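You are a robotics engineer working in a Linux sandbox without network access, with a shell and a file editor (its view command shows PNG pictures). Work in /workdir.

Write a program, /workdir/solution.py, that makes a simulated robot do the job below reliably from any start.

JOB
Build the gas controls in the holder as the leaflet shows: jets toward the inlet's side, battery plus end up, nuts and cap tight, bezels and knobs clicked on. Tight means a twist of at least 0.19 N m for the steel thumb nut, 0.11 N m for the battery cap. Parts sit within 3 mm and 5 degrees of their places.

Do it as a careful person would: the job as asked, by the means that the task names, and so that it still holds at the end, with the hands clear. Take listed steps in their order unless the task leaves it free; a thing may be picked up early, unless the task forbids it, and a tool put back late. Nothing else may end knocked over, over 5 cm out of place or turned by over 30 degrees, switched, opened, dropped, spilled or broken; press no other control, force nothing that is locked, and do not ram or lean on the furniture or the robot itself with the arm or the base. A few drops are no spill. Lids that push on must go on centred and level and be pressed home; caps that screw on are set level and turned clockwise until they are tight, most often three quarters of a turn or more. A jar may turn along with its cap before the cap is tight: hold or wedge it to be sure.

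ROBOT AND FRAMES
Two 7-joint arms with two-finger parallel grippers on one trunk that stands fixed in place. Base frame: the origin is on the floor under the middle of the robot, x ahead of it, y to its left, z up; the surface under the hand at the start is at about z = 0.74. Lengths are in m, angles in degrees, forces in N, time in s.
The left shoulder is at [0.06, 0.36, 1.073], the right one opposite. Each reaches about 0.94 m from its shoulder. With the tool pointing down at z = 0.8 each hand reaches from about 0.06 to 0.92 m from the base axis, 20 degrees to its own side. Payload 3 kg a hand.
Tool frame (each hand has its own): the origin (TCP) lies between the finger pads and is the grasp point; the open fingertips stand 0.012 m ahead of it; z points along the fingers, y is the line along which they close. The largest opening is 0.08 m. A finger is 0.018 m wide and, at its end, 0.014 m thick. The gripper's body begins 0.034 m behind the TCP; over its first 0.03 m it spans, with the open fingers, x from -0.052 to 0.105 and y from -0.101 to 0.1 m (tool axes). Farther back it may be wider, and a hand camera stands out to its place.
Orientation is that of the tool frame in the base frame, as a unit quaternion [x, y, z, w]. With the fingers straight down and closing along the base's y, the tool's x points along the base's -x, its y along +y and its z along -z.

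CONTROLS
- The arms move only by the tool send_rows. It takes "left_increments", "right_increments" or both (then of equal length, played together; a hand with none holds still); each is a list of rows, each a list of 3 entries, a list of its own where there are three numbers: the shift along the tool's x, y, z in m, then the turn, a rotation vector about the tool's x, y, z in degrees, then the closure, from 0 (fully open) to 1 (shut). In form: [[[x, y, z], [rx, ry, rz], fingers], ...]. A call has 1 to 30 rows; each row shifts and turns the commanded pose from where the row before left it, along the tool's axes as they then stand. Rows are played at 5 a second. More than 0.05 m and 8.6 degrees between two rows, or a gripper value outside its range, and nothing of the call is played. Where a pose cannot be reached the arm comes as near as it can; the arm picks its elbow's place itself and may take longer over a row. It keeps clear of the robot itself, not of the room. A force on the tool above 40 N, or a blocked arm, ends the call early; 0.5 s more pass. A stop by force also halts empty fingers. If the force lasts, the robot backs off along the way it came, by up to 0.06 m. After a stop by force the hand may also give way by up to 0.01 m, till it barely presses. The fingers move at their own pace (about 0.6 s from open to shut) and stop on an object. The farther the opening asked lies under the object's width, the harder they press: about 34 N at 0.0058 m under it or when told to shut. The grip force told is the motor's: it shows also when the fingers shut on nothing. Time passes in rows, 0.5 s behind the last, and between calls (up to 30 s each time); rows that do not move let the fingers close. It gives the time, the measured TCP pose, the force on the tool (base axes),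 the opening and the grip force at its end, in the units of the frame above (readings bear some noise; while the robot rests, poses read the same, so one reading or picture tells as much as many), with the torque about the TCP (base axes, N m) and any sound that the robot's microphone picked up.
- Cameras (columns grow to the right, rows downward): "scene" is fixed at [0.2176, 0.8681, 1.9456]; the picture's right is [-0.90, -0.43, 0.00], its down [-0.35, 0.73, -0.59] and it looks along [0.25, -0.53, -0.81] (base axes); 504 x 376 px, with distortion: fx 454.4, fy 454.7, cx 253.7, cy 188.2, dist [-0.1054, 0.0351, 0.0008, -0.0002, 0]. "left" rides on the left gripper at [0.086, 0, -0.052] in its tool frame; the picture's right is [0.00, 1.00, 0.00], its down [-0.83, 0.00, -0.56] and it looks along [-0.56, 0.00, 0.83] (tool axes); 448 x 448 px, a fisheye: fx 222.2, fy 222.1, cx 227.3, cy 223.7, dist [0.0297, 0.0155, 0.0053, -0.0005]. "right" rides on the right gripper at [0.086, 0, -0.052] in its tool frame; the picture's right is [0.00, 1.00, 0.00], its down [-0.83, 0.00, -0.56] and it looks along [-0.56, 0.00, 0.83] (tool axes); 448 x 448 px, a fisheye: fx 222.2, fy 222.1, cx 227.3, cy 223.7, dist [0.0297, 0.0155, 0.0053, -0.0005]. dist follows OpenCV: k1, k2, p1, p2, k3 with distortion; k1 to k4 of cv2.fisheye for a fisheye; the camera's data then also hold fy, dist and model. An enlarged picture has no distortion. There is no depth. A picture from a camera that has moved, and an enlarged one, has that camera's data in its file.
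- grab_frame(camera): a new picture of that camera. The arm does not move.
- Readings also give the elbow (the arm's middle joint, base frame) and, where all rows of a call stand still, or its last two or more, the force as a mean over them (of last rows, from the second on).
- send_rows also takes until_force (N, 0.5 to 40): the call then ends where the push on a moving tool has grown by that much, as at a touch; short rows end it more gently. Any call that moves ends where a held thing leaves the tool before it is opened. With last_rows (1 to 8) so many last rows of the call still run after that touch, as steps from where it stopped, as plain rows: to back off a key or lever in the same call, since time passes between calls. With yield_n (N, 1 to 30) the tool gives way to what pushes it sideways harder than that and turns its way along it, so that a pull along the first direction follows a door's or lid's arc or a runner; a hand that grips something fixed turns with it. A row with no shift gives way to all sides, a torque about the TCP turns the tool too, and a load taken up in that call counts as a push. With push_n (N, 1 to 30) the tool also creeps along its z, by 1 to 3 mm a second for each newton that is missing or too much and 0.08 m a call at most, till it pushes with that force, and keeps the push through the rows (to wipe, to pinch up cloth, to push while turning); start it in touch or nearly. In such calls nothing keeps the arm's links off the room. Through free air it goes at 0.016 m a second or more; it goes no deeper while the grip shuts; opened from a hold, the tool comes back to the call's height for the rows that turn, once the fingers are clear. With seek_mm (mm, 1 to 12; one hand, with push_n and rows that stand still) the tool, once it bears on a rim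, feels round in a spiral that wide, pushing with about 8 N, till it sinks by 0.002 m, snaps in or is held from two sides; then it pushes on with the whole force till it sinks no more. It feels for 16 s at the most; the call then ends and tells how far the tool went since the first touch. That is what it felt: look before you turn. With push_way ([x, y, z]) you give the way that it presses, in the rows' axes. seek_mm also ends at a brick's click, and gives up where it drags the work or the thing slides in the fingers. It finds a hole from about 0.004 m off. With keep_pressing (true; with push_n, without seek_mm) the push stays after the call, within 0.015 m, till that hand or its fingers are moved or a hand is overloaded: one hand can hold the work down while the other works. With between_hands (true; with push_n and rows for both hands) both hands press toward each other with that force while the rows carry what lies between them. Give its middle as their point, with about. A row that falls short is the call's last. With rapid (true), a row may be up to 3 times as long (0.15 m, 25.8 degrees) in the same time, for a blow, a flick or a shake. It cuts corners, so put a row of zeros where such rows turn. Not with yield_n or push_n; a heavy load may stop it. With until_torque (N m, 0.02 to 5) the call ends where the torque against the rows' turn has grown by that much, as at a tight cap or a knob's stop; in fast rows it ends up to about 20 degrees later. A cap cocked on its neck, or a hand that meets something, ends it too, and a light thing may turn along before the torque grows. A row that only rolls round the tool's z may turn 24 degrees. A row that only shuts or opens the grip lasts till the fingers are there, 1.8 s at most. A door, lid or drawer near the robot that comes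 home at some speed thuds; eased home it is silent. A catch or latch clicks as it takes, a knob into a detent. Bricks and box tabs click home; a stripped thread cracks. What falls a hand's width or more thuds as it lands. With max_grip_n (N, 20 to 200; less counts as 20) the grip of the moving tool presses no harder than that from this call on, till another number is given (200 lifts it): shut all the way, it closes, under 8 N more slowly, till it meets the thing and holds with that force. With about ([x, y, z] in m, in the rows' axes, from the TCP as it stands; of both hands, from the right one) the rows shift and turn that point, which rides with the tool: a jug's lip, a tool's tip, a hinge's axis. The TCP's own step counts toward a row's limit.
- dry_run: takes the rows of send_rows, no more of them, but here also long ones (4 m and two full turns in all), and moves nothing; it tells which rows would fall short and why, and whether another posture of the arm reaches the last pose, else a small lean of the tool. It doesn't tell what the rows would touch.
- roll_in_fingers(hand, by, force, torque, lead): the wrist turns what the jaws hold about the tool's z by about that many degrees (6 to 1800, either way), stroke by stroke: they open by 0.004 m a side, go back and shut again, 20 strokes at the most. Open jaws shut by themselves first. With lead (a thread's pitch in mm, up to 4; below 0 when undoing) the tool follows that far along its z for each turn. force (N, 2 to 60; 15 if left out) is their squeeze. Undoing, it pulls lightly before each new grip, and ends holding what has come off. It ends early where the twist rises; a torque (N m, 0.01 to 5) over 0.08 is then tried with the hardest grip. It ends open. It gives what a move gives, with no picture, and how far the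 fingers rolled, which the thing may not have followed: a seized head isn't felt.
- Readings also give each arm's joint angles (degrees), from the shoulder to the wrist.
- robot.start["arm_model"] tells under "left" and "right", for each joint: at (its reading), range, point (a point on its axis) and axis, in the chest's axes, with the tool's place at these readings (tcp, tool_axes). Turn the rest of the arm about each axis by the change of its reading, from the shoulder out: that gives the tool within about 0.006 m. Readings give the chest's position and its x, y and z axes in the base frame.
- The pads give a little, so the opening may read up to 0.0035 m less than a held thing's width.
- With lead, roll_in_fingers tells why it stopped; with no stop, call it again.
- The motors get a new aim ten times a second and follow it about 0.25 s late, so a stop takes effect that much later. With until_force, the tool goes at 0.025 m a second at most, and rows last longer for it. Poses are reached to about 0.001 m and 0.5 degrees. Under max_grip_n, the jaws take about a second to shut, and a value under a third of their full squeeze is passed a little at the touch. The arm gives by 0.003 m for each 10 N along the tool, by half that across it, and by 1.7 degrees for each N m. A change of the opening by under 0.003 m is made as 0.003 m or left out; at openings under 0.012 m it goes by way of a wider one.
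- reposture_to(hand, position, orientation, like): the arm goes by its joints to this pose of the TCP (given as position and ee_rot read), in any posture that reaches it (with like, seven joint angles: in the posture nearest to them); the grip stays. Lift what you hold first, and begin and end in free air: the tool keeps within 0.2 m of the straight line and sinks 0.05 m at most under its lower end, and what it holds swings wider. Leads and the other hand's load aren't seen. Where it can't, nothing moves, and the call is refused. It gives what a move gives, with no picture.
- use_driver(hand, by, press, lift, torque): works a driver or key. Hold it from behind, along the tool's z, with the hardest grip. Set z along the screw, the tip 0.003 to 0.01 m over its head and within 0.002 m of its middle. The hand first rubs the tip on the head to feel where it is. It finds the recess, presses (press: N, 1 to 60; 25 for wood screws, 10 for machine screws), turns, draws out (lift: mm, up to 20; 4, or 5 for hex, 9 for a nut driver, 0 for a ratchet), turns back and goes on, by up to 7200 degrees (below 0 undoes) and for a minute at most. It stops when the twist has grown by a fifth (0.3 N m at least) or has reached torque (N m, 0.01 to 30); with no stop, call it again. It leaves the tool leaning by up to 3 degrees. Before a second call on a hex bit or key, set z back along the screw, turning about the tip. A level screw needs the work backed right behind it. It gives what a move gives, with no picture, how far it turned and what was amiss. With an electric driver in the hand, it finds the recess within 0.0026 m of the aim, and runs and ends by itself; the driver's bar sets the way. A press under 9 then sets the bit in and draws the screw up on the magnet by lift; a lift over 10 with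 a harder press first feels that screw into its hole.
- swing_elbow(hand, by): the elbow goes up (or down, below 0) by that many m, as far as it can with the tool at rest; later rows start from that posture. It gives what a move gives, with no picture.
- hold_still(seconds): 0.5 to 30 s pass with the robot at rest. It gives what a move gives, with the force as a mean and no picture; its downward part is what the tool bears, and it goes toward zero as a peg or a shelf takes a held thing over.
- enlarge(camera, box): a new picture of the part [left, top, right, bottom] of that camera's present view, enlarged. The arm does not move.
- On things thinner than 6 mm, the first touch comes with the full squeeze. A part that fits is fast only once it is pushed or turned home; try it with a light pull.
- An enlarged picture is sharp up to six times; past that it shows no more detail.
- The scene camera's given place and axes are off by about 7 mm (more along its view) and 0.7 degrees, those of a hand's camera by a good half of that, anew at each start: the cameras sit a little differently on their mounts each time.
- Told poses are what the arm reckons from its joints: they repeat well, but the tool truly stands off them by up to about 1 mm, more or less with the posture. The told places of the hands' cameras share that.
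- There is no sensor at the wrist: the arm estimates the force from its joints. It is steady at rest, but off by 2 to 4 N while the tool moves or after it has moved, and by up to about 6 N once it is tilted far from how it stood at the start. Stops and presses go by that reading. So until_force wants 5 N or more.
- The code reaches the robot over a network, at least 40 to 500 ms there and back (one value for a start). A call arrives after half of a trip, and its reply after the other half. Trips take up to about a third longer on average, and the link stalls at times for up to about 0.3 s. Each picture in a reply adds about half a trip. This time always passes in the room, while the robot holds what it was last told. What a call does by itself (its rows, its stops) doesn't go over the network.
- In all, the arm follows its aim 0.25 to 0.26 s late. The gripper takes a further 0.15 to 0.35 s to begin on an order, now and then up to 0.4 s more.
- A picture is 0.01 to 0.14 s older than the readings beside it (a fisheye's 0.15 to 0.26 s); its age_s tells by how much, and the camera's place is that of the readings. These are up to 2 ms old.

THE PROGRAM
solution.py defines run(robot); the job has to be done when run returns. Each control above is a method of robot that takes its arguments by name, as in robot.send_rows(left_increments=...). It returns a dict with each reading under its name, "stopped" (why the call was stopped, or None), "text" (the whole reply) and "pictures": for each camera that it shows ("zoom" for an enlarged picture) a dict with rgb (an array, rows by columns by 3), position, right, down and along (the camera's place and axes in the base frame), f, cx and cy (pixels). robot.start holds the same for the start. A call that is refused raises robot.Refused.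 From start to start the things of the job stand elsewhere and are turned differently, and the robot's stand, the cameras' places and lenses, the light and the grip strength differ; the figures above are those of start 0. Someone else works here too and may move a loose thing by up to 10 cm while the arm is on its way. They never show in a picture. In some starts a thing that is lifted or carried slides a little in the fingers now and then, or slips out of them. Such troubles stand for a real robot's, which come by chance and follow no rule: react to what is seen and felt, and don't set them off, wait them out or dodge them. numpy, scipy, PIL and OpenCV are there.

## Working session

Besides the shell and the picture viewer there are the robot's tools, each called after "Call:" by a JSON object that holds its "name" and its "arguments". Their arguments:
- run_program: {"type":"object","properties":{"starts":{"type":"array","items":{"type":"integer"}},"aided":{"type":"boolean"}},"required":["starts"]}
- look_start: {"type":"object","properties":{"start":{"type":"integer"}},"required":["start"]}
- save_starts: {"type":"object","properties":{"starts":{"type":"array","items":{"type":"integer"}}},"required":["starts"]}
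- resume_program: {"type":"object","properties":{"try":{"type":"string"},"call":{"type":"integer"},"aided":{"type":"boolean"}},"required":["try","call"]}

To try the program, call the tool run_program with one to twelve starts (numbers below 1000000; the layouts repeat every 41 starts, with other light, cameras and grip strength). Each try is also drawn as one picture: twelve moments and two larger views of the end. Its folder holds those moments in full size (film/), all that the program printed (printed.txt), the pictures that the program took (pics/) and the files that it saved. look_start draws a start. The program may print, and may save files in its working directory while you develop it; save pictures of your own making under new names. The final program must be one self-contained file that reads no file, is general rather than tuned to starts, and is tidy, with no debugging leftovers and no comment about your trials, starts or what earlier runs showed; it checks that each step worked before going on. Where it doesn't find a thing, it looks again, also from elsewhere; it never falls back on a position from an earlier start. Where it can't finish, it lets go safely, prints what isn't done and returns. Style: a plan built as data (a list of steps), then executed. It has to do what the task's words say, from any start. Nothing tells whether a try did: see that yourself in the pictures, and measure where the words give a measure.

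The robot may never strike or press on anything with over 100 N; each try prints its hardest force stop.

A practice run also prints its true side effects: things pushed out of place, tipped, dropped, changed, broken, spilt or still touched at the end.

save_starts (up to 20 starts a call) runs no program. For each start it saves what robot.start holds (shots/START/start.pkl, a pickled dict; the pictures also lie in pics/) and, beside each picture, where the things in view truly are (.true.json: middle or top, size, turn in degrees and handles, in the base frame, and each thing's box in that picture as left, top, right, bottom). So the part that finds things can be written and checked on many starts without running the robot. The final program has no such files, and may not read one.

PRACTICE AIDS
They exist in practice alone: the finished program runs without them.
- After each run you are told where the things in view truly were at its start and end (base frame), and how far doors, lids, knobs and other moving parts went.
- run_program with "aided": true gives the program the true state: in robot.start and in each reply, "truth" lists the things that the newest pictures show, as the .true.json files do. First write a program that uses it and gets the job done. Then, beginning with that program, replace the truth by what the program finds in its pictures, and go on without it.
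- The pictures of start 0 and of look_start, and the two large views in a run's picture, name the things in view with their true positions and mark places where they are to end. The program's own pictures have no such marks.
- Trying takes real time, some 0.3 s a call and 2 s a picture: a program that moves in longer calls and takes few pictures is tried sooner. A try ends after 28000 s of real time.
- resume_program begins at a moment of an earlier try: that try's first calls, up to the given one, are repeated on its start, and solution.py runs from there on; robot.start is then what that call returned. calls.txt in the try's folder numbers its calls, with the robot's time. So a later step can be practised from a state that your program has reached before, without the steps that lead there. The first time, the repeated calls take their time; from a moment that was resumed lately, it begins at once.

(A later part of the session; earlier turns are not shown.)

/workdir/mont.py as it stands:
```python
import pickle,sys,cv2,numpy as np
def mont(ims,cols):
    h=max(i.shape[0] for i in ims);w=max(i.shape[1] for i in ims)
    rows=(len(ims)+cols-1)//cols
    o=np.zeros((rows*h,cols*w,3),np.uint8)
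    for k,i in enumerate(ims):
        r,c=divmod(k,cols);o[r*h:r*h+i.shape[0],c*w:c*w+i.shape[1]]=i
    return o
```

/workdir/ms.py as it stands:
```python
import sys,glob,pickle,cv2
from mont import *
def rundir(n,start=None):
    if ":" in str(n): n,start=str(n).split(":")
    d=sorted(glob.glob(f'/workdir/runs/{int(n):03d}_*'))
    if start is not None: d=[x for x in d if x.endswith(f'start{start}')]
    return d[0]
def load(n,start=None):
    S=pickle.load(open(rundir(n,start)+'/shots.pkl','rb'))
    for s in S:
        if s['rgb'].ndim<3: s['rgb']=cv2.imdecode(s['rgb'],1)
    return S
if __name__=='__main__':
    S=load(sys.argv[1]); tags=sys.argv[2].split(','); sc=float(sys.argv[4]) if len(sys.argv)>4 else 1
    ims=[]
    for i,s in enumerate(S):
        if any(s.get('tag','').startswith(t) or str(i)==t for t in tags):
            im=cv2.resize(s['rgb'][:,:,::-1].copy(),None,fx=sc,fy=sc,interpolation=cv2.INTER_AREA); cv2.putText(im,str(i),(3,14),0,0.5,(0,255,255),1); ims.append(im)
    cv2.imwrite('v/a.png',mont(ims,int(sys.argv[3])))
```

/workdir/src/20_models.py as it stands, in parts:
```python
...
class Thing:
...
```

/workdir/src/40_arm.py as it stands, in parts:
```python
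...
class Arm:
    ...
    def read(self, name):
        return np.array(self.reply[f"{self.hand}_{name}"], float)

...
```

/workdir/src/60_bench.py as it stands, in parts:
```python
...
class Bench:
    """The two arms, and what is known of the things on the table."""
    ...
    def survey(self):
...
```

```bash
cd /workdir && cat src/40_arm.py src/50_planning.py
```

```text
# ---------------------------------------------------------------- an arm with its hand and camera

DOWN = turn("y", 180)
CAMERA = shift(0.0864, 0, -0.052) @ turn("z", 90) @ turn("x", -34.21)
OPEN = 0.08


class Trouble(Exception):
    """A step did not go as planned."""


def twist_and_swing(t):
    """A tool's orientation as a turn about the vertical (degrees) and then a lean (rotation vector)."""
    lean = swing(-UP, t[:3, 2])
    return heading(-(lean[:3, :3].T @ t[:3, 0])), rotation_vector(lean)


class Kinematics:
    """The arm's joints, for judging many poses at once."""

    def __init__(self, start, hand):
        model = start["arm_model"][hand]
        chest = pose(start["chest position"], np.array(start["chest axes"]).T)
        self.zero = np.radians(model["at"])
        self.limits = np.radians(model["range"])
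        self.points = apply(chest, model["point"])
        self.axes = unit(np.array(model["axis"]) @ chest[:3, :3].T)
        self.tool = chest @ pose(model["tcp"], np.array(model["tool_axes"]).T)
        self.shoulder = self.points[0]
        self.side = self.axes[0, 2]

    def forward(self, q):
        """Tool poses, and each joint's point and axis, for joint angles q (n, 7)."""
        t = np.tile(np.eye(4), (len(q), 1, 1))
        points, axes = [], []
        for j in range(7):
            points.append(t[:, :3, :3] @ self.points[j] + t[:, :3, 3])
            axes.append(t[:, :3, :3] @ self.axes[j])
            step = np.tile(np.eye(4), (len(q), 1, 1))
            step[:, :3, :3] = Rotation.from_rotvec(np.outer(q[:, j] - self.zero[j], self.axes[j])).as_matrix()
            step[:, :3, 3] = self.points[j] - step[:, :3, :3] @ self.points[j]
            t = t @ step
        return t @ self.tool, np.stack(points, 1), np.stack(axes, 1)

    def solve(self, goals):
        """Elbow-up joint angles for the poses, and whether they reach them within the joints' ranges."""
        goals = np.asarray(goals)
        out = goals[:, :3, 3] - self.shoulder
        q = np.tile(np.radians([0, 10, 0, 105, 0, 65, 0.0]), (len(goals), 1))
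        q[:, 0] = self.side * np.arctan2(out[:, 1], out[:, 0])
        q[:, 6] = q[:, 0] - self.side * np.arctan2(-goals[:, 1, 1], goals[:, 0, 1]) - self.side * np.pi / 2
        rest = np.array([0, 0, 0.3, 0, 0, 0, 0])
        for _ in range(24):
            t, points, axes = self.forward(q)
            turns = Rotation.from_matrix(goals[:, :3, :3] @ t[:, :3, :3].transpose(0, 2, 1)).as_rotvec()
            error = np.c_[goals[:, :3, 3] - t[:, :3, 3], 0.3 * turns]
            if np.abs(error).max() < 0.2 * MM:
                break
            jacobian = np.concatenate([np.cross(axes, t[:, None, :3, 3] - points), 0.3 * axes], 2)
            normal = jacobian @ jacobian.transpose(0, 2, 1) + np.diag(1e-4 + rest ** 2)
            step = np.linalg.solve(normal, jacobian @ error[..., None] - (rest ** 2 * q)[..., None])[..., 0]
            q = q + step / np.maximum(np.abs(step).max(1, keepdims=True) / 0.5, 1)
            q[:, 3] = np.maximum(q[:, 3], np.radians(31))
        middle = self.limits[6].mean()
        q[:, 6] = (q[:, 6] - middle + np.pi) % (2 * np.pi) - np.pi + middle
        inside = ((q > self.limits[:, 0] + 0.06) & (q < self.limits[:, 1] - 0.06)).all(1)
        clear_of_trunk = (goals[:, 0] @ CAMERA[:, 3] > 0.26) & (goals[:, 0, 3] > 0.26)
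        return q, inside & clear_of_trunk & (np.linalg.norm(error, axis=1) < 0.5 * MM)

    def wrist_points(self, q):
        """For each posture, points on the skin of the wrist's bend."""
        _, points, axes = self.forward(q)
        ball = unit(np.array(list(product((-1, 0, 1), repeat=3)))) * 0.06
        return np.concatenate([(points[:, 5] + side * axes[:, 5])[:, None] + ball for side in (-0.05, 0.05)], 1)


class Arm:
    """Moves one hand, keeps track of its commanded pose and of what it holds, and takes its pictures."""

    def __init__(self, robot, hand):
        self.robot, self.hand = robot, hand
        self.kinematics = Kinematics(robot.start, hand)
        self.lens = robot.start["pictures"][hand]
        self.mount, self.grey = np.eye(4), np.median(self.lens["rgb"], axis=(0, 1))
        self.aim = View(self.lens).told @ inverse(CAMERA)
        self.reply = robot.start
        self.opening = OPEN
        self.held = None
        self.rest = pose((0.36, np.sign(self.kinematics.shoulder[1]) * 0.52, 1.1)) @ DOWN

    def read(self, name):
        return np.array(self.reply[f"{self.hand}_{name}"], float)

    @property
    def measured(self):
        return pose(self.read("position"), Rotation.from_quat(self.read("ee_rot")).as_matrix())

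    @property
    def gap(self):
        return float(self.read("finger_gap"))

    def reaches(self, poses):
        return self.kinematics.solve(poses)[1]

    def rows(self, poses):
        rows, last = [], self.aim
        for t in poses:
            step = inverse(last) @ t
            closure = float(np.clip(1 - self.opening / OPEN, 0, 1))
            rows.append([step[:3, 3].tolist(), np.degrees(rotation_vector(step)).tolist(), closure])
            last = t
        return {f"{self.hand}_increments": rows}

    def follow(self, poses, **options):
        """Play the poses as rows. Gives the reason of a stop, or None."""
        for first in range(0, len(poses), 30):
            batch = poses[first:first + 30]
            self.reply = self.robot.send_rows(**self.rows(batch), **options)
            self.aim = batch[-1]
            if self.reply["stopped"] or "push_n" in options or "is now the measured" in self.reply["text"]:
                self.aim = self.measured
            if self.reply["stopped"]:
                return self.reply["stopped"]
        return None

    def command(self, control, **options):
        """Run one of the robot's own motions."""
        self.reply = getattr(self.robot, control)(hand=self.hand, **options)
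        self.aim = self.measured

    def path(self, goals, step=0.04, degrees=8.0):
        """Poses from the commanded one through the goals, turning the way round that the wrist allows."""
        q, _ = self.kinematics.solve([self.aim, *goals])
        q[0] = np.radians(self.read("joint angles"))
        wrist = np.degrees(q[:, 0] - q[:, 6]) * self.kinematics.side
        poses = []
        for a, b, expected in zip([self.aim, *goals], goals, np.diff(wrist)):
            (twist, lean), (twist_b, lean_b) = twist_and_swing(a), twist_and_swing(b)
            by = wrap(twist_b - twist)
            by = expected + wrap(by - expected) if abs(by) > 15 or abs(expected) > 270 else by
            sweep = abs(by) + np.degrees(np.linalg.norm(lean_b - lean))
            count = int(max(1, np.ceil(distance(a, b) / step), np.ceil(sweep / degrees)))
            for k in np.arange(1, count + 1) / count:
                leaning = pose(a[:3, 3] + k * (b[:3, 3] - a[:3, 3]), cv2.Rodrigues(lean + k * (lean_b - lean))[0])
                poses.append(leaning @ turn("z", twist + k * by) @ DOWN)
        return poses

    def move(self, *goals, step=0.04, ease=()):
        """Go through the goals in free air, the last of the way in the short steps of ease, and come to rest."""
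        poses = self.path(goals, step)
        if len(ease) and distance([self.aim, *goals][-2], goals[-1]) > sum(ease):
            way = unit(goals[-1][:3, 3] - [self.aim, *goals][-2][:3, 3])
            last = [pose(-way * left) @ goals[-1] for left in np.cumsum([0, *ease[::-1]])[::-1]]
            poses = self.path([*goals[:-1], last[0]], step) + last[1:]
        stopped = self.follow(poses + poses[-1:] * 2)
        if stopped or distance(self.measured, goals[-1]) > 4 * MM:
            self.aim = self.measured
            raise Trouble(f"the {self.hand} hand did not get there ({stopped or 'out of reach'})")

    def set_opening(self, opening):
        self.opening = opening
        self.follow([self.aim] * 5)

    def look(self, point, half):
        """An enlarged picture that spans half metres to each side of the point."""
        local = apply(inverse(self.aim @ CAMERA @ self.mount), point)
        flat = (local[:2] + [[-half, 0], [half, 0]]) / max(local[2], 0.02)
        reach = np.maximum(np.linalg.norm(flat, axis=1, keepdims=True), 1e-9)
        angle = np.arctan(reach)
        bent = angle * np.polyval([*self.lens["dist"][::-1], 1], angle ** 2)
        (left, a), (right, b) = flat / reach * bent * self.lens["f"] + (self.lens["cx"], self.lens["cy"])
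        left, row = np.clip([left, (a + b) / 2 - 8], 0, self.lens["rgb"].shape[0] - 41)
        box = [left, row, np.clip(right, left + 40, self.lens["rgb"].shape[1] - 1), row + 16]
        view = View(self.robot.enlarge(camera=self.hand, box=list(map(float, box)))["pictures"]["zoom"], self.mount, self.grey)
        view.blockers = gripper(view.tool, max(self.gap, self.held.width if self.held else 0))
        return view


# ---------------------------------------------------------------- planning grasps and ways

BACK_OFF = 0.045
MOST_LEAN = 56


def clearance(points, things, most=0.02):
    """About how far the points keep from the table and the things."""
    least = min(most, points[:, 2].min() - TABLE)
    low, high = points.min(0), points.max(0)
    for thing in things:
        shape, middle = thing.shape, thing.middle
        if np.linalg.norm(middle - np.clip(middle, low, high)) < shape.radius + most:
            local = apply(inverse(thing.at), points)
            near = ((local > shape.low - most) & (local < shape.high + most)).all(1)
            if near.any():
                least = min(least, shape.depth(local[near]).min())
    return least


def hand_points(tool, opening):
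    return np.vstack([apply(at, shape.skin) for shape, at in [*gripper(tool, opening), (WRIST, tool)]])


@dataclass(eq=False)
class Hold:
    """A way to hold a thing: the tool's pose in the thing's frame, and how far it slants off the thing's axis."""
    thing: Thing
    tool: np.ndarray
    width: float
    slant: float = 0.0
    cost: float = 0.0
    opening: float = OPEN

    def carried(self, tool):
        """The thing as it is when the tool is at this pose."""
        return Thing(self.thing.kind, tool @ inverse(self.tool))


def holds(thing, slants):
    """All ways to hold a thing from above with one of these slants, the best first."""
    level = heading(thing.at[2, :2]) if thing.tilt > 5 else 0.0
    found = []
    for grip in thing.kind.grips:
        for spin, slant in product(grip.turns or level + np.arange(0, 360, 15), slants):
            tool = shift(grip.x * MM, 0, grip.z * MM) @ turn("z", spin) @ turn("y", slant) @ DOWN
            _, roll, rise = (thing.at @ tool)[2, :3]
            lean = np.degrees(np.arccos(np.clip(-rise, -1, 1)))
            if lean < MOST_LEAN and abs(roll) < 0.45:
                cost = grip.cost + lean / 25 + abs(roll) * 6
                found += [Hold(thing, tool @ shift(0, 0, -depth * MM), grip.width * MM, slant, cost + extra)
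                          for depth, extra in ((0, 0), (3, 0.3), (5.5, 0.8), (8, 2), (10, 4))]
    return sorted(found, key=lambda hold: hold.cost)


def crowding(room):
    """The cost of working with little room."""
    return np.inf if room < 1.2 * MM else max(0.0, 3.5 - room / MM) ** 2 / 2 + max(0.0, 8 - room / MM) / 8


def hand_cost(arm, tool, opening, things):
    """The cost of having the hand at a pose, by the room that it has there."""
    cost = crowding(clearance(hand_points(tool, opening), things, 8 * MM))
    if cost < np.inf:
        q, reached = arm.kinematics.solve([tool, tool @ shift(0, 0, -BACK_OFF)])
        if not reached.all() or clearance(arm.kinematics.wrist_points(q)[0], things) < 5 * MM:
            return np.inf
    return cost


def pick_cost(arm, hold, things):
    """The cost of taking a thing this way; sets the opening to come with."""
    own = hand_points(hold.tool, hold.width)
    own = own[(np.linalg.norm(own - hold.thing.shape.middle, axis=1) < hold.thing.shape.radius)]
    if hold.thing.shape.depth(own).min(initial=0) < -0.3 * MM:
        return np.inf
    tool, costs = hold.thing.at @ hold.tool, {}
    for spare, extra in ((0.014, 0.0), (0.007, 1.0)):
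        opening = min(hold.width + spare, OPEN)
        costs[opening] = extra + hand_cost(arm, tool, opening, things)
        if costs[opening] <= 1.0:
            break
    hold.opening = min(costs, key=costs.get)
    on_the_way = np.vstack([hand_points(tool @ shift(0, 0, -back), hold.opening) for back in (0.015, 0.03, BACK_OFF)])
    return costs[hold.opening] if clearance(on_the_way, [*things, hold.thing], 2 * MM) > MM else np.inf


@dataclass
class Transfer:
    """An arm takes a thing with a hold, and brings the tool to a pose."""
    arm: Arm
    hold: Hold
    tool: np.ndarray
    cost: float


def cheapest(transfers, things, place_cost):
    """The best of the transfers once the room at both ends is counted in, or None."""
    best, picks = None, {}
    for transfer in sorted(transfers, key=lambda t: t.cost):
        if best and transfer.cost > best.cost - 0.5:
            break
        if transfer.hold not in picks:
            picks[transfer.hold] = pick_cost(transfer.arm, transfer.hold, things)
        transfer.cost += picks[transfer.hold]
        if transfer.cost < (best.cost if best else np.inf):
            transfer.cost += place_cost(transfer)
            if transfer.cost < (best.cost if best else np.inf):
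                best = transfer
    return best


def reachable_holds(arm, thing, slants):
    found = holds(thing, slants)
    if np.linalg.norm((thing.middle - arm.kinematics.shoulder)[:2]) > 0.9 + thing.shape.radius or not found:
        return []
    return [hold for hold, reached in zip(found, arm.reaches([thing.at @ hold.tool for hold in found])) if reached]


def facing_cost(arm, tool):
    """The cost of a tool turned far from the way that the arm points."""
    return abs(wrap(twist_and_swing(tool)[0] - heading(tool[:3, 3] - arm.kinematics.shoulder))) / 180


def plan_fitting(arms, thing, step, things):
    """A transfer that takes a thing straight to its place."""
    target, transfers = step.target(), []
    for arm in arms:
        for hold in reachable_holds(arm, thing, [0]):
            tools = [target @ hold.tool] if thing.kind.keyed else [
                target @ turn("z", spin - heading(hold.tool[:3, 1]) + 90) @ hold.tool for spin in step.spins]
            cost = hold.cost + facing_cost(arm, thing.at @ hold.tool)
            transfers += [Transfer(arm, hold, tool, cost + facing_cost(arm, tool)) for tool in tools]
    transfers = [t for arm in arms for t in within_reach(arm, [t for t in transfers if t.arm is arm])]
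    return cheapest(transfers, things,
                    lambda t: hand_cost(t.arm, shift(0, 0, step.let_go) @ t.tool, t.hold.width + 0.01, things))


def within_reach(arm, transfers):
    reached = arm.reaches([transfer.tool for transfer in transfers]) if transfers else []
    return [transfer for transfer, ok in zip(transfers, reached) if ok]


def free_spots(arms, thing, holder, things):
    """Places on the table to put a thing down, each with its cost: roomy ones that both hands reach come first."""
    spots = []
    for x, y in product(np.arange(-0.4, 0.41, 0.03), np.arange(-0.21, 0.2, 0.03)):
        spot = apply(holder, (x, y, 0))
        farthest = max(np.linalg.norm((spot - arm.kinematics.shoulder)[:2]) for arm in arms)
        if spot[0] > 0.33 and farthest < 0.76:
            room = min(other.shape.depth(apply(inverse(other.at), spot + np.outer((0.01, 0.03), UP))).min() for other in things)
            if room > min(thing.shape.radius, 0.04) + 0.012:
                spots.append((max(0.0, 0.11 - room) * 40 + max(0.0, farthest - 0.62) * 15, spot))
    chosen = []
    for cost, spot in sorted(spots, key=lambda s: s[0]):
        if all(np.linalg.norm(spot - other) > 0.05 for _, other in chosen):
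            chosen.append((cost, spot))
    return chosen[:10]


def plan_setting_down(arms, thing, holder, things, useful):
    """A transfer that stands a thing upright where it is handy, or, if it is upside down, lays it on its side."""
    spots, transfers, verdicts = free_spots(arms, thing, holder, things), [], {}
    roll = 90 if thing.tilt > 125 else 0
    for arm in arms:
        for hold in reachable_holds(arm, thing, np.arange(-180, 180, 5.0)):
            upright = hold.slant - np.sign(hold.slant) * roll
            for askew in (0, 4, 8, 12):
                lean = upright - np.sign(upright) * askew
                if -41 < lean < MOST_LEAN and (askew == 0 or abs(upright) > 25):
                    transfers.append(Transfer(arm, hold, turn("y", lean) @ DOWN, hold.cost + askew / 3 + abs(lean) / 25))

    def place_cost(transfer):
        arm, hold, leaning = transfer.arm, transfer.hold, transfer.tool
        body = hold.carried(leaning)
        leaning = pose(-body.middle * (1, 1, 0) + UP * (TABLE - apply(body.at, body.shape.corners)[:, 2].min())) @ leaning
        least = crowding(clearance(hand_points(leaning, hold.width + 0.01), [], 8 * MM))
        if least == np.inf:
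            return least
        square = heading(holder[:3, 0]) - heading(body.at[:3, 0])
        options = [(cost, pose(spot * (1, 1, 0)) @ turn("z", square + spin) @ leaning)
                   for cost, spot in spots for spin in range(0, 360, 30)]
        options = [(cost + facing_cost(arm, tool), tool) for (cost, tool), reached
                   in zip(options, arm.reaches([tool for _, tool in options]) if options else []) if reached]
        for cost, tool in sorted(options, key=lambda option: option[0]):
            body = hold.carried(tool)
            if clearance(apply(shift(0, 0, 0.01) @ body.at, body.shape.skin), things) > 8 * MM:
                cost += hand_cost(arm, tool, hold.width + 0.01, things)
                key = (*body.middle[:2].round(2), round(heading(body.at[:3, 0]) / 30))
                if cost < np.inf and (roll or verdicts.setdefault(key, verdicts[key] if key in verdicts else useful(settled(body)))):
                    transfer.tool = tool
                    return cost
        return np.inf

    return cheapest(transfers, things, place_cost)


def settled(thing):
    """A thing that was let go a little askew, as it comes to rest on the table."""
    axis = thing.at[:3, 2]
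    at = about(thing.middle, swing(axis, UP if thing.tilt < 45 else unit(axis * (1, 1, 0)))) @ thing.at
    return Thing(thing.kind, shift(0, 0, TABLE - apply(at, thing.shape.corners)[:, 2].min()) @ at)


def room_along(arm, poses, things):
    """The least room that the hand and its load have at these poses."""
    opening, least = max(arm.gap, arm.opening), 0.02
    for tool in poses:
        points = hand_points(tool, opening)
        if arm.held:
            points = np.vstack([points, apply(arm.held.carried(tool).at, arm.held.thing.shape.skin)])
        least = min(least, clearance(points, things))
    return least


def lowest_point(arm, tool):
    corners = [apply(at, shape.corners) for shape, at in [*gripper(tool, OPEN), (WRIST, tool)]]
    if arm.held:
        corners.append(apply(arm.held.carried(tool).at, arm.held.thing.shape.corners))
    return np.vstack(corners)[:, 2].min()


def routes(arm, goal):
    """Ways to a goal, as lists of poses to pass: the straight one if it is short, then ever higher and wider ones."""
    start = arm.aim
    if distance(start, goal) < 0.16 and np.linalg.norm(rotation_vector(inverse(start) @ goal)) < 0.3:
        yield [goal]
    for height in (0.09, 0.135, 0.17, 0.22, 0.28):
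        a, b = (shift(0, 0, max(0.0, TABLE + height - lowest_point(arm, t))) @ t for t in (start, goal))
        yield [a, b, goal]
        for pull in (0.05, 0.12):
            near_a, near_b = (pose(pull * unit((arm.kinematics.shoulder - t[:3, 3]) * (1, 1, 0))) @ t for t in (a, b))
            yield [near_a, near_b, goal]
            yield [a, pose(near_b[:3, 3], a[:3, :3]), near_b, goal]
            yield [a, near_a, pose(near_a[:3, 3], b[:3, :3]), b, goal]


def plan_route(arm, goal, things):
    wanted = min(0.012, room_along(arm, [arm.aim, goal], things) - MM)
    for route in routes(arm, goal):
        poses = arm.path(route, 0.02, 5)
        q, reached = arm.kinematics.solve(poses)
        if reached[2:].all() and clearance(np.vstack(arm.kinematics.wrist_points(q)), things) > 2 * MM:
            if all(room_along(arm, [tool], things) > wanted for tool in poses):
                return route
    raise Trouble(f"no clear way for the {arm.hand} hand")


def sight(point, offset, yaw, lean):
    """The tool's pose that puts its camera at an offset from a point."""
    attitude = turn("z", yaw) @ turn("y", lean) @ DOWN
    return pose(point + offset - apply(attitude, CAMERA[:3, 3])) @ attitude


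def vantages(arm, point, height, things, first=(-0.05, 0.0)):
    """Two poses from which the camera sees a point well: one near the offset first, one well apart from it."""
    options = []
    for x, y, yaw, lean in product(np.arange(-1.2, 0.4, 0.2), np.arange(-0.8, 0.9, 0.2), (-45, 0, 45), (-25, 0, 20)):
        offset = np.array([x, y, 1.0]) * height
        tool = sight(point, offset, yaw, lean)
        aside = angle_between((tool @ CAMERA)[:3, 2], -offset)
        if aside < 24:
            options.append((tool, offset[:2], aside / 600 + abs(yaw) / 2000 + abs(lean) / 2000))
    options = [option for option, reached in zip(options, arm.reaches([tool for tool, _, _ in options])) if reached]

    def best(cost):
        for tool, offset, extra in sorted(options, key=lambda option: cost(option[1]) + option[2]):
            if room_along(arm, [tool], things) > 0.015:
                return tool, offset
        raise Trouble(f"the {arm.hand} hand finds no place to look from")

    tool, at = best(lambda offset: np.linalg.norm(offset - first))
    return tool, best(lambda offset: 0.4 * np.linalg.norm(offset) - min(np.linalg.norm(offset - at), 0.6 * height))[0]
```

```bash
cd /workdir && cat src/60_bench.py dev/rec.py dev/s1.py dev/fake.py dev/t5.py dv.py mm.py truth.py
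```

```text
# ---------------------------------------------------------------- knowing where everything is

class Bench:
    """The two arms, and what is known of the things on the table."""

    def __init__(self, robot):
        self.arms = [Arm(robot, hand) for hand in HANDS]
        self.things = []
        self.holder = None

    def others(self, *things):
        return [thing for thing in self.things if thing not in things]

    def nearest_arm(self, point):
        return min(self.arms, key=lambda arm: np.linalg.norm(point - arm.kinematics.shoulder))

    def missing(self, kinds=(MANIFOLD, STRIP, *SMALL_PARTS)):
        return [kind for kind in kinds if sum(thing.kind is kind for thing in self.things) < kind.count]

    def travel(self, arm, goal):
        """Bring a hand to a pose by a clear way, with the other hand at rest."""
        for other in self.arms:
            if other is not arm and goal is not arm.rest and distance(other.aim, other.rest) > 0.01:
                self.travel(other, other.rest)
        arm.move(*plan_route(arm, goal, self.others(arm.held and arm.held.thing)))
        if abs(arm.read("joint angles")[2]) > 20 and lowest_point(arm, goal) > TABLE + 0.08:
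            arm.command("swing_elbow", by=0.2)
            arm.move(goal)

    def find_holder(self):
        """Find the holder by its two blue seats."""
        for (x, y), arm in product(((0.6, 0.04), (0.6, 0.25), (0.6, -0.2), (0.45, 0.0), (0.8, 0.0)), self.arms):
            centre = np.array([x, y, TABLE])
            self.travel(arm, vantages(arm, centre, 0.45, [])[0])
            view = arm.look(centre, 0.36)
            view.grey = arm.grey = np.median(view.rgb, axis=(0, 1))
            blue = view.has_paint(np.indices(view.rgb.shape[:2]).T, "blue").T
            _, _, sizes, middles = cv2.connectedComponentsWithStats(blue.T.astype(np.uint8))
            seats = view.on_level(middles[1:][sizes[1:, cv2.CC_STAT_AREA] > 100], TABLE + 0.032)
            for a, b in product(seats, seats):
                if a[1] > b[1] and abs(np.linalg.norm(a - b) - 2 * SEAT * MM) < 0.025:
                    guess = pose(((a + b) / 2 * (1, 1, 0)) + TABLE * UP) @ turn("z", heading(b - a))
                    match = find_flat(HOLDER, 12 * MM, guess, 0.02, np.arange(-3, 3.1, 1), [view], [])
                    if match.support > 0.25 and match.likeness > 0.6:
                        self.holder = Thing(HOLDER, match.thing.at, loose=False)
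                        self.things.append(self.holder)
                        return
        raise Trouble("the holder was not found")

    def calibrate(self, arm):
        """Find how the hand's camera sits, from pictures of the nearer seat."""
        side = np.sign(arm.kinematics.shoulder[1])
        seat, views = apply(self.holder.at, (-side * SEAT * MM, 0, 0.03)), []
        for yaw, lean, slope in ((0, -25, 0), (0, 0, 5), (0, 22, 35), (60, 0, 30), (-50, -22, 10), (-70, 15, 35),
                                 (-140, 0, 30), (-150, -20, 5)):
            offset = apply(turn("z", yaw * side) @ turn("y", -slope), 0.24 * UP)
            tool = sight(seat, offset, yaw * side, lean)
            tool = shift(0, 0, max(0.0, TABLE + 0.11 - lowest_point(arm, tool))) @ tool
            if arm.reaches([tool])[0]:
                self.travel(arm, tool)
                views.append(arm.look(seat, 0.055))
        arm.mount, at, support = fit_mount(HOLDER.shape, self.holder.at, views)
        if support < 0.25:
            raise Trouble(f"the {arm.hand} camera does not see the holder clearly")
        self.holder.at = at

    def patches(self):
        return [apply(self.holder.at, (x, y, 0)) for x in (-0.45, -0.15, 0.15, 0.45)
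                for y in ((-0.12, 0.2) if x in (-0.45, 0.15) else (0.2, -0.12))]

    def find_large_things(self, kinds, first=(-0.05, 0.0)):
        views = []
        for centre in self.patches():
            arm = self.nearest_arm(centre)
            self.travel(arm, vantages(arm, centre, 0.36, self.things, first)[0])
            views.append((arm, arm.look(centre, 0.21)))
        for arm in self.arms:
            grey = np.median([view.rgb[::4, ::4] for seer, view in views if seer is arm], axis=(0, 1, 2))
            arm.grey[:] = grey
            for view in [view for seer, view in views if seer is arm]:
                view.grey = grey
        for kind in kinds:
            level, near, reach, turns = LARGE_THINGS[kind]
            match = find_flat(kind, level * MM, self.holder.at @ near, reach, turns, [view for _, view in views], self.things)
            if match.good:
                match.thing.loose = bool(kind.grips)
                self.things.append(match.thing)

    def scan(self, centre, half=0.2, least=0.022, first=(-0.05, 0.0)):
        """Look over a patch of the table from two places, and add the missing parts that lie there."""
        arm = self.nearest_arm(centre)
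        here, there = vantages(arm, centre, 0.24 + half / 2, self.things, first)
        self.travel(arm, here)
        wide = arm.look(centre, half)
        for thing in [t for t in self.things if t.loose and t.kind in SMALL_PARTS]:
            blockers = self.others(thing)
            if wide.shows(apply(thing.at, thing.shape.corners), blockers).mean() > 0.9:
                match = judge(thing.kind, thing.at, [wide], blockers, (1.5, 0.7), (0, 1))
                if match.support < 0.25 or match.likeness < 0.45 or distance(match.thing.at, thing.at) > 4 * MM:
                    self.things.remove(thing)
        spots = [spot for spot in unexplained(wide, self.things, self.holder.at, least) if np.abs(spot - centre).max() < half * 0.85]
        if not spots or not self.missing(SMALL_PARTS):
            return
        views = [arm.look(spot, 0.062) for spot in spots]
        self.travel(arm, there)
        for spot, view in zip(spots, views):
            taken = any(t.shape.depth(apply(inverse(t.at), spot[None]))[0] < 4 * MM for t in self.things if t.loose)
            if not taken and self.missing(SMALL_PARTS):
                match = identify(spot, SMALL_PARTS, [view, arm.look(spot, 0.062)], self.things)
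                if match and match.good:
                    self.note(match.thing)

    def note(self, thing):
        """Add a thing to the list, unless it is on it already."""
        inside = apply(thing.at, (thing.shape.skin + thing.shape.middle) / 2)
        if all((other.shape.depth(apply(inverse(other.at), inside)) < 0).mean() < 0.2 for other in self.things):
            self.things.append(thing)

    def survey(self):
        self.find_holder()
        for arm in self.arms:
            self.calibrate(arm)
        self.find_large_things(list(LARGE_THINGS))
        for centre in self.patches():
            self.scan(centre)


# For each: the height of its face (mm), where on the bench it belongs, how far from there to look, and at what turns.
LARGE_THINGS = {PEG_BOARD: (14, shift(-0.335, 0.06), 0.09, range(-16, 17, 2)),
                PLAIN_BOARD: (14, shift(0.335, 0.06), 0.09, range(-16, 17, 2)),
                LEAFLET: (0, shift(0, 0.28), 0.09, range(-12, 13)),
                STRIP: (20, shift(0, 0.03), 0.3, range(0, 360, 2)),
                MANIFOLD: (20, shift(0, 0.0), 0.3, range(0, 360, 2))}


import pickle, os, glob, time, traceback
np.set_printoptions(suppress=True, linewidth=200, precision=4)
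class Rec:
    """dev: records all replies; can first replay the replies of an earlier try"""
    def __init__(s, robot, replay=None, upto=0):
        s._r = robot; s.log = []; s.Refused = robot.Refused if robot else RuntimeError; s.old = []; s.upto = 0; s.t0 = time.time()
        s.start = robot.start if robot else None
        if replay:
            s.old = pickle.load(open(replay, 'rb')); s.upto = upto or len(s.old) - 1; s.start = s.unpack(s.old[0][2])
        s.log.append(('start', {}, s.pack(s.start)))
    @staticmethod
    def pack(r):
        r = dict(r); r['pictures'] = {k: {**p, 'rgb': cv2.imencode('.png', p['rgb'])[1]} for k, p in r.get('pictures', {}).items()}; return r
    @staticmethod
    def unpack(r):
        r = dict(r); r['pictures'] = {k: {**p, 'rgb': cv2.imdecode(p['rgb'], 1)} for k, p in r.get('pictures', {}).items()}; return r
    @property
    def n(s): return len(s.log) - 1
    def __getattr__(s, name):
        def call(**k):
            i = len(s.log)
            if i <= s.upto:
                assert s.old[i][0] == name, f'replay differs at {i}: {s.old[i][0]} vs {name}'
                s.log.append(s.old[i]); return s.unpack(s.old[i][2])
            if s._r is None: raise SystemExit('end of replay')
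            r = getattr(s._r, name)(**k); s.log.append((name, k, s.pack(r)))
            return r
        return call
    def save(s, **more):
        if s._r is not None:
            pickle.dump(s.log, open('log.pkl', 'wb'))
            for k, v in more.items(): pickle.dump(v, open(k + '.pkl', 'wb'))
def run(robot):
    robot=Rec(robot); bench=Bench(robot)
    try:
        bench.survey()
    except Exception: traceback.print_exc()
    for t in bench.things: print(t.kind.name,t.middle.round(4),'tilt %.0f yaw %.0f'%(t.tilt,heading(t.at[:3,0])))
    print('missing',[k.name for k in bench.missing()],robot.n,time.time()-robot.t0,[a.mount[:3,3]*1000 for a in bench.arms])
    robot.save(things=[(t.kind.name,t.at) for t in bench.things])
from dv import *
class Fake:
    """kinematic stand-in for offline planning tests"""
    Refused=RuntimeError
    def __init__(s,n):
        s.start=start(n); s.T={h:View(s.start['pictures'][h]).told@inverse(CAMERA) for h in HANDS}; s.K={h:Kinematics(s.start,h) for h in HANDS}; s.gap={h:0.08 for h in HANDS}; s.rows=0
    def send_rows(s,**k):
        r={'stopped':None,'text':''}
        for h in HANDS:
            for d,w,c in k.get(h+'_increments',[]):
                assert np.linalg.norm(d)<=0.05 and np.linalg.norm(w)<=8.6,(d,w)
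                s.T[h]=s.T[h]@nudge([*d,*np.radians(w)]); s.gap[h]=0.08*(1-c); s.rows+=1
            r[h+'_position']=s.T[h][:3,3]; r[h+'_ee_rot']=Rotation.from_matrix(s.T[h][:3,:3]).as_quat(); r[h+'_finger_gap']=s.gap[h]
            r[h+'_joint angles']=np.degrees(s.K[h].solve([s.T[h]])[0][0])
        return r
from dev.fake import *
import time
for n,hx,hy in ((0,0.639,0.087),(23,0.51,-0.07),(1,0.69,0.15)):
    R=Fake(n); B=Bench(R); B.holder=Thing(HOLDER,pose((hx,hy,TABLE))@turn('z',-90),False); B.things=[B.holder,Thing(LEAFLET,B.holder.at@shift(0,0.278),False)]
    t0=time.time()
    a=B.arms[0]; B.travel(a,vantages(a,np.array([0.6,0.04,TABLE]),0.45,[])[0]); print(a.aim[:3,3])
    for c in B.patches():
        a=B.nearest_arm(c); v=vantages(a,c,0.34,B.things)
        print(a.hand,c[:2],[((t@CAMERA)[:2,3]-c[:2]).round(2) for t in v],[(round(twist_and_swing(t)[0]),round(angle_between(t[:3,2],-UP))) for t in v])
        for t in v: B.travel(a,t)
    print(time.time()-t0,R.rows)
"""dev helpers: load src modules into one namespace"""
import glob,pickle,sys,os
for _f in sorted(glob.glob('/workdir/src/*.py')):
    exec(compile(open(_f).read(),_f,'exec'),globals())
from mont import mont
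from ms import load
from truth import truth,start
np.set_printoptions(suppress=True,linewidth=160,precision=4)
def overlay(view,items,scale=2,crop=None):
    im=cv2.resize(view.rgb[:,:,::-1].copy(),None,fx=scale,fy=scale,interpolation=cv2.INTER_CUBIC)
    for k,(shape,at) in enumerate(items):
        p,t=view.outline(shape,at)
        if not len(p): continue
        for u in (view.project(p)+0.5)*scale-0.5:
            cv2.circle(im,(int(round(u[0]*16)),int(round(u[1]*16))),12,[(0,255,0),(255,0,255),(255,255,0),(0,0,255)][k%4],-1,cv2.LINE_AA,4)
    if crop is not None:
        shape,at=items[0]; u=(view.project(apply(at,shape.middle))+0.5)*scale
        im=cv2.getRectSubPix(im,(crop,crop),tuple(map(float,u)))
    return im
def label(im,s):
    cv2.putText(im,str(s),(3,14),0,0.5,(0,255,255),1); return im
import sys,glob,cv2
from mont import *
d=sys.argv[1]; a,b=int(sys.argv[2]),int(sys.argv[3]); cols=int(sys.argv[4]) if len(sys.argv)>4 else 4
out=sys.argv[5] if len(sys.argv)>5 else 'v/a.png'
if not d.startswith('runs'): d=glob.glob(f'runs/{int(d):03d}_*')[0]
f=[x for x in sorted(glob.glob(d+'/pics/*.png'),key=lambda x:int(x.split('/')[-1].split('_')[0])) if a<=int(x.split('/')[-1].split('_')[0])<=b]
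ims=[]
for x in f:
    im=cv2.imread(x); cv2.putText(im,x.split('/')[-1][:-4],(3,14),0,0.5,(0,255,255),1); ims.append(im)
print(len(f))
cv2.imwrite(out,mont(ims,cols))
import json,pickle,numpy as np
def truth(i):
    seen={}
    for c in ['scene','right','left']:
        for t in json.load(open(f'/workdir/shots/{i}/pics/000_{c}.true.json'))['things']:
            seen[(t['name'],tuple(t['centre']))]=t
    return list(seen.values())
def start(i): return pickle.load(open(f'/workdir/shots/{i}/start.pkl','rb'))
```

View /workdir/start0/pics/000_scene.png

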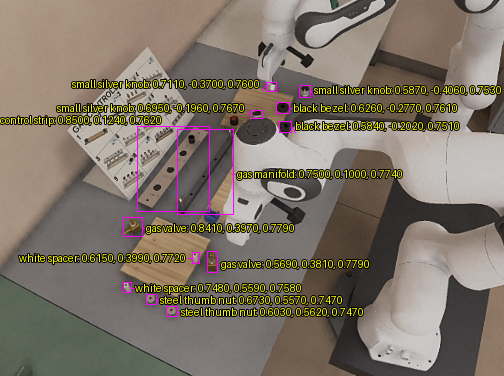

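```bash
cd /workdir && ./build dev/rec.py dev/s1.py
```

```text
1394 solution.py
```

Call:
{"name": "run_program", "arguments": {"starts": [20,0]}}

```text
start 20: the program ran to its end; ended at 280 s after 156 calls; force stops 0; side effects: none; picture: runs/009_start20/film.png
truly, at the start (base frame, m): gas manifold middle [0.734, 0.078, 0.774], turned -94.0 degrees; control strip middle [0.837, 0.089, 0.762], turned -88.0 degrees; gas valve middle [0.765, 0.427, 0.793], turned 139.0 degrees; gas valve middle [0.544, 0.184, 0.779], turned 148.0 degrees; gas valve middle [0.836, 0.551, 0.779], turned -55.0 degrees; white spacer middle [0.73, 0.334, 0.772], turned -43.0 degrees; white spacer middle [0.584, 0.432, 0.758], turned 156.0 degrees; teal battery middle [0.528, -0.097, 0.765], turned -171.0 degrees; black bezel middle [0.723, -0.146, 0.761], turned 114.0 degrees; small silver knob middle [0.883, -0.252, 0.753], turned -42.0 degrees; black bezel middle [0.536, -0.318, 0.747], turned 154.0 degrees; small silver knob middle [0.628, 0.06, 0.765], turned -59.0 degrees; black bezel middle [0.677, -0.392, 0.747], turned -92.0 degrees; small silver knob middle [0.805, -0.201, 0.767], turned -142.0 degrees; steel thumb nut middle [0.829, 0.466, 0.747], turned 126.0 degrees; steel thumb nut middle [0.846, 0.335, 0.747], turned -16.0 degrees
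truly, at the end (base frame, m): gas manifold middle [0.734, 0.078, 0.774], turned -94.0 degrees; control strip middle [0.837, 0.089, 0.762], turned -88.0 degrees; gas valve middle [0.765, 0.427, 0.793], turned 139.0 degrees; gas valve middle [0.544, 0.184, 0.779], turned 148.0 degrees; gas valve middle [0.836, 0.551, 0.779], turned -55.0 degrees; white spacer middle [0.73, 0.334, 0.772], turned -43.0 degrees; white spacer middle [0.584, 0.432, 0.758], turned 156.0 degrees; teal battery middle [0.528, -0.097, 0.765], turned -171.0 degrees; black bezel middle [0.723, -0.146, 0.761], turned 114.0 degrees; small silver knob middle [0.883, -0.252, 0.753], turned -42.0 degrees; black bezel middle [0.536, -0.318, 0.747], turned 154.0 degrees; small silver knob middle [0.628, 0.06, 0.765], turned -59.0 degrees; black bezel middle [0.677, -0.392, 0.747], turned -92.0 degrees; small silver knob middle [0.805, -0.201, 0.767], turned -142.0 degrees; steel thumb nut middle [0.829, 0.466, 0.747], turned 126.0 degrees; steel thumb nut middle [0.846, 0.335, 0.747], turned -16.0 degrees
holder [0.6399 0.0858 0.761 ] tilt 0 yaw -90
board with pegs [0.703  0.4215 0.7538] tilt 0 yaw -90
plain board [ 0.7046 -0.2497  0.7468] tilt 0 yaw -90
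leaflet [1.0446 0.1234 0.8723] tilt 0 yaw -86
strip [0.8369 0.0881 0.7621] tilt 0 yaw -87
manifold [0.7339 0.0776 0.7738] tilt 0 yaw -93
spacer [0.583  0.4318 0.7589] tilt 1 yaw -0
valve [0.7647 0.4266 0.7927] tilt 0 yaw 139
valve [0.8354 0.5503 0.7787] tilt 0 yaw -55
nut [0.8287 0.4653 0.7475] tilt 3 yaw -2
spacer [0.7293 0.3334 0.7721] tilt 1 yaw -7
nut [0.8452 0.3344 0.7478] tilt 1 yaw -177
valve [0.5427 0.1838 0.7792] tilt 0 yaw 147
knob [0.6288 0.0578 0.7664] tilt 5 yaw -66
battery [ 0.5281 -0.0979  0.7671] tilt 1 yaw 2
knob [ 0.8056 -0.2025  0.7682] tilt 1 yaw -142
bezel [ 0.7239 -0.1476  0.7621] tilt 2 yaw -60
knob [ 0.8833 -0.2539  0.7542] tilt 4 yaw -43
bezel [ 0.677  -0.3932  0.7484] tilt 1 yaw 58
bezel [ 0.5367 -0.319   0.7482] tilt 3 yaw 119
cap [ 0.6101 -0.3531  0.7684] tilt 0 yaw -173
missing [] 156 245.49468278884888 [array([ 2.0148, -1.8334, -6.0476]), array([ 0.4353, -4.7001,  1.176 ])]

start 0: the program ran to its end; ended at 256 s after 145 calls; force stops 0; side effects: none; picture: runs/009_start0/film.png
truly, at the start (base frame, m): gas manifold middle [0.75, 0.1, 0.774], turned -91.0 degrees; control strip middle [0.85, 0.124, 0.762], turned -91.0 degrees; gas valve middle [0.582, 0.19, 0.779], turned -75.0 degrees; gas valve middle [0.569, 0.381, 0.779], turned -159.0 degrees; gas valve middle [0.841, 0.397, 0.779], turned -25.0 degrees; white spacer middle [0.748, 0.559, 0.758], turned -175.0 degrees; white spacer middle [0.615, 0.399, 0.772], turned 92.0 degrees; teal battery middle [0.474, -0.168, 0.765], turned 164.0 degrees; black bezel middle [0.584, -0.202, 0.751], turned 80.0 degrees; small silver knob middle [0.587, -0.406, 0.753], turned -74.0 degrees; black bezel middle [0.626, -0.277, 0.761], turned -7.0 degrees;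 small silver knob middle [0.695, -0.196, 0.767], turned -172.0 degrees; black bezel middle [0.586, -0.062, 0.75], turned 46.0 degrees; small silver knob middle [0.711, -0.37, 0.76], turned 170.0 degrees; steel thumb nut middle [0.673, 0.557, 0.747], turned 66.0 degrees; steel thumb nut middle [0.603, 0.562, 0.747], turned 17.0 degrees
truly, at the end (base frame, m): gas manifold middle [0.75, 0.1, 0.774], turned -91.0 degrees; control strip middle [0.85, 0.124, 0.762], turned -91.0 degrees; gas valve middle [0.582, 0.19, 0.779], turned -75.0 degrees; gas valve middle [0.569, 0.381, 0.779], turned -159.0 degrees; gas valve middle [0.841, 0.397, 0.779], turned -25.0 degrees; white spacer middle [0.748, 0.559, 0.758], turned -175.0 degrees; white spacer middle [0.615, 0.399, 0.772], turned 92.0 degrees; teal battery middle [0.474, -0.168, 0.765], turned 164.0 degrees; black bezel middle [0.584, -0.202, 0.751], turned 80.0 degrees; small silver knob middle [0.587, -0.406, 0.753], turned -74.0 degrees; black bezel middle [0.626, -0.277, 0.761], turned -7.0 degrees; small silver knob middle [0.695, -0.196, 0.767], turned -172.0 degrees; black bezel middle [0.586, -0.062, 0.75], turned 46.0 degrees; small silver knob middle [0.711, -0.37, 0.76], turned 170.0 degrees; steel thumb nut middle [0.673, 0.557, 0.747], turned 66.0 degrees; steel thumb nut middle [0.603, 0.562, 0.747], turned 17.0 degrees
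holder [0.6395 0.0865 0.7602] tilt 0 yaw -90
board with pegs [0.7046 0.4225 0.753 ] tilt 0 yaw -90
plain board [ 0.7078 -0.2368  0.746 ] tilt 0 yaw -84
leaflet [1.0526 0.0891 0.8715] tilt 0 yaw -90
strip [0.8511 0.1234 0.7613] tilt 0 yaw -92
manifold [0.7501 0.1    0.773 ] tilt 0 yaw -92
valve [0.5701 0.3811 0.7784] tilt 0 yaw -159
nut [0.6738 0.5574 0.7478] tilt 2 yaw -107
nut [0.6039 0.562  0.7472] tilt 2 yaw -169
spacer [0.6158 0.3992 0.7722] tilt 1 yaw 0
valve [0.8419 0.3968 0.7782] tilt 0 yaw -25
spacer [0.7485 0.5595 0.7582] tilt 0 yaw 1
valve [0.5823 0.1903 0.7786] tilt 0 yaw -74
bezel [ 0.5843 -0.2037  0.7487] tilt 20 yaw 119
battery [ 0.4742 -0.1693  0.7641] tilt 1 yaw -1
bezel [ 0.5873 -0.0628  0.7487] tilt 17 yaw 123
knob [ 0.6948 -0.1967  0.768 ] tilt 1 yaw -173
cap [ 0.7574 -0.1382  0.767 ] tilt 1 yaw -1
knob [ 0.7112 -0.3712  0.7586] tilt 24 yaw 170
knob [ 0.5882 -0.4073  0.7521] tilt 2 yaw -73
bezel [ 0.6269 -0.2778  0.7597] tilt 1 yaw 4
missing [] 145 235.29019165039062 [array([ 1.82  , -1.6554, -1.7898]), array([0.6672, 3.2826, 0.8602])]
```

```bash
cd /workdir && ls runs/009_start20 && head -5 runs/009_start20/calls.txt | cut -c1-200 && tail -4 runs/009_start20/calls.txt | cut -c1-200
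cat > dev/rec.py <<'EOF'


import pickle, os, glob, time, traceback, sys
np.set_printoptions(suppress=True, linewidth=200, precision=4)
class Rec:
    """dev: records all replies; can first replay the replies of an earlier try"""
    def __init__(s, robot, replay=None, upto=0):
        s._r = robot; s.log = []; s.Refused = robot.Refused if robot else RuntimeError; s.old = []; s.upto = 0; s.t0 = time.time()
        s.start = robot.start if robot else None; s.states = {}
        if replay:
            s.old = pickle.load(open(replay, 'rb')); s.upto = upto or len(s.old) - 1; s.start = s.unpack(s.old[0][2])
        s.log.append(('start', {}, s.pack(s.start)))
    @staticmethod
    def pack(r):
        r = dict(r); r['pictures'] = {k: {**p, 'rgb': cv2.imencode('.png', p['rgb'])[1]} for k, p in r.get('pictures', {}).items()}; return r
    @staticmethod
    def unpack(r):
        r = dict(r); r['pictures'] = {k: {**p, 'rgb': cv2.imdecode(p['rgb'], 1)} for k, p in r.get('pictures', {}).items()}; return r
    @property
    def n(s): return len(s.log) - 1
    def __getattr__(s, name):
        def call(**k):
            i = len(s.log)
            if i <= s.upto:
                assert s.old[i][0] == name, f'replay differs at {i}: {s.old[i][0]} vs {name}'
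                s.log.append(s.old[i]); return s.unpack(s.old[i][2])
            if s._r is None: raise SystemExit('end of replay')
            r = getattr(s._r, name)(**k); s.log.append((name, k, s.pack(r)))
            return r
        return call
    def mark(s, bench):
        s.states[s.n] = dict(things=[(t.kind.name, t.at.copy(), t.loose) for t in bench.things],
            built={k: bench.things.index(t) for k, t in getattr(bench, 'built', {}).items() if t in bench.things},
            arms=[dict(mount=a.mount, grey=a.grey, aim=a.aim, opening=a.opening, reply={k: v for k, v in a.reply.items() if k != 'pictures'}) for a in bench.arms])
    def save(s, **more):
        if s._r is not None:
            pickle.dump(s.log, open('log.pkl', 'wb')); pickle.dump(s.states, open('states.pkl', 'wb'))
            for k, v in more.items(): pickle.dump(v, open(k + '.pkl', 'wb'))
KINDS = {k.name: k for k in (HOLDER, PEG_BOARD, PLAIN_BOARD, LEAFLET, MANIFOLD, STRIP, *SMALL_PARTS)}
def restore(robot, run, n, cls=None, offline=False):
    """dev: a bench as it was after call n of a run"""
    d = f'/workdir/runs/{run}/'
    rec = Rec(robot, d + 'log.pkl', n); rec.log = rec.old[:n + 1]
    if offline: rec.upto = len(rec.old) - 1
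    states = pickle.load(open(d + 'states.pkl', 'rb')); st = states[n]; rec.states = {k: v for k, v in states.items() if k <= n}
    bench = (cls or Bench)(rec)
    bench.things = [Thing(KINDS[k], at, loose) for k, at, loose in st['things']]; bench.holder = bench.things[0]
    bench.built = {k: bench.things[i] for k, i in st['built'].items()}
    for a, v in zip(bench.arms, st['arms']): a.__dict__.update(v)
    return rec, bench
EOF
cat > dev/mk.py <<'EOF'
from dv import *
exec(open('/workdir/dev/rec.py').read())
d='/workdir/runs/'+sys.argv[1]+'/'
r=Rec(None,d+'log.pkl'); b=Bench(r); b.survey(); r.mark(b); pickle.dump(r.states,open(d+'states.pkl','wb')); print(r.n,time.time()-r.t0)
EOF
(./py dev/mk.py 009_start20 & ./py dev/mk.py 009_start0; wait)
```

```text
calls.txt
film
film.png
log.pkl
pics
printed.txt
solution.py
things.pkl
1 3.8 s send_rows
2 4.9 s swing_elbow
3 6.1 s send_rows
4 9.1 s send_rows
5 9.2 s enlarge
153 276.2 s swing_elbow
154 277.5 s send_rows
155 277.6 s enlarge
156 280.3 s enlarge
145 55.173548460006714
156 75.77648401260376
```

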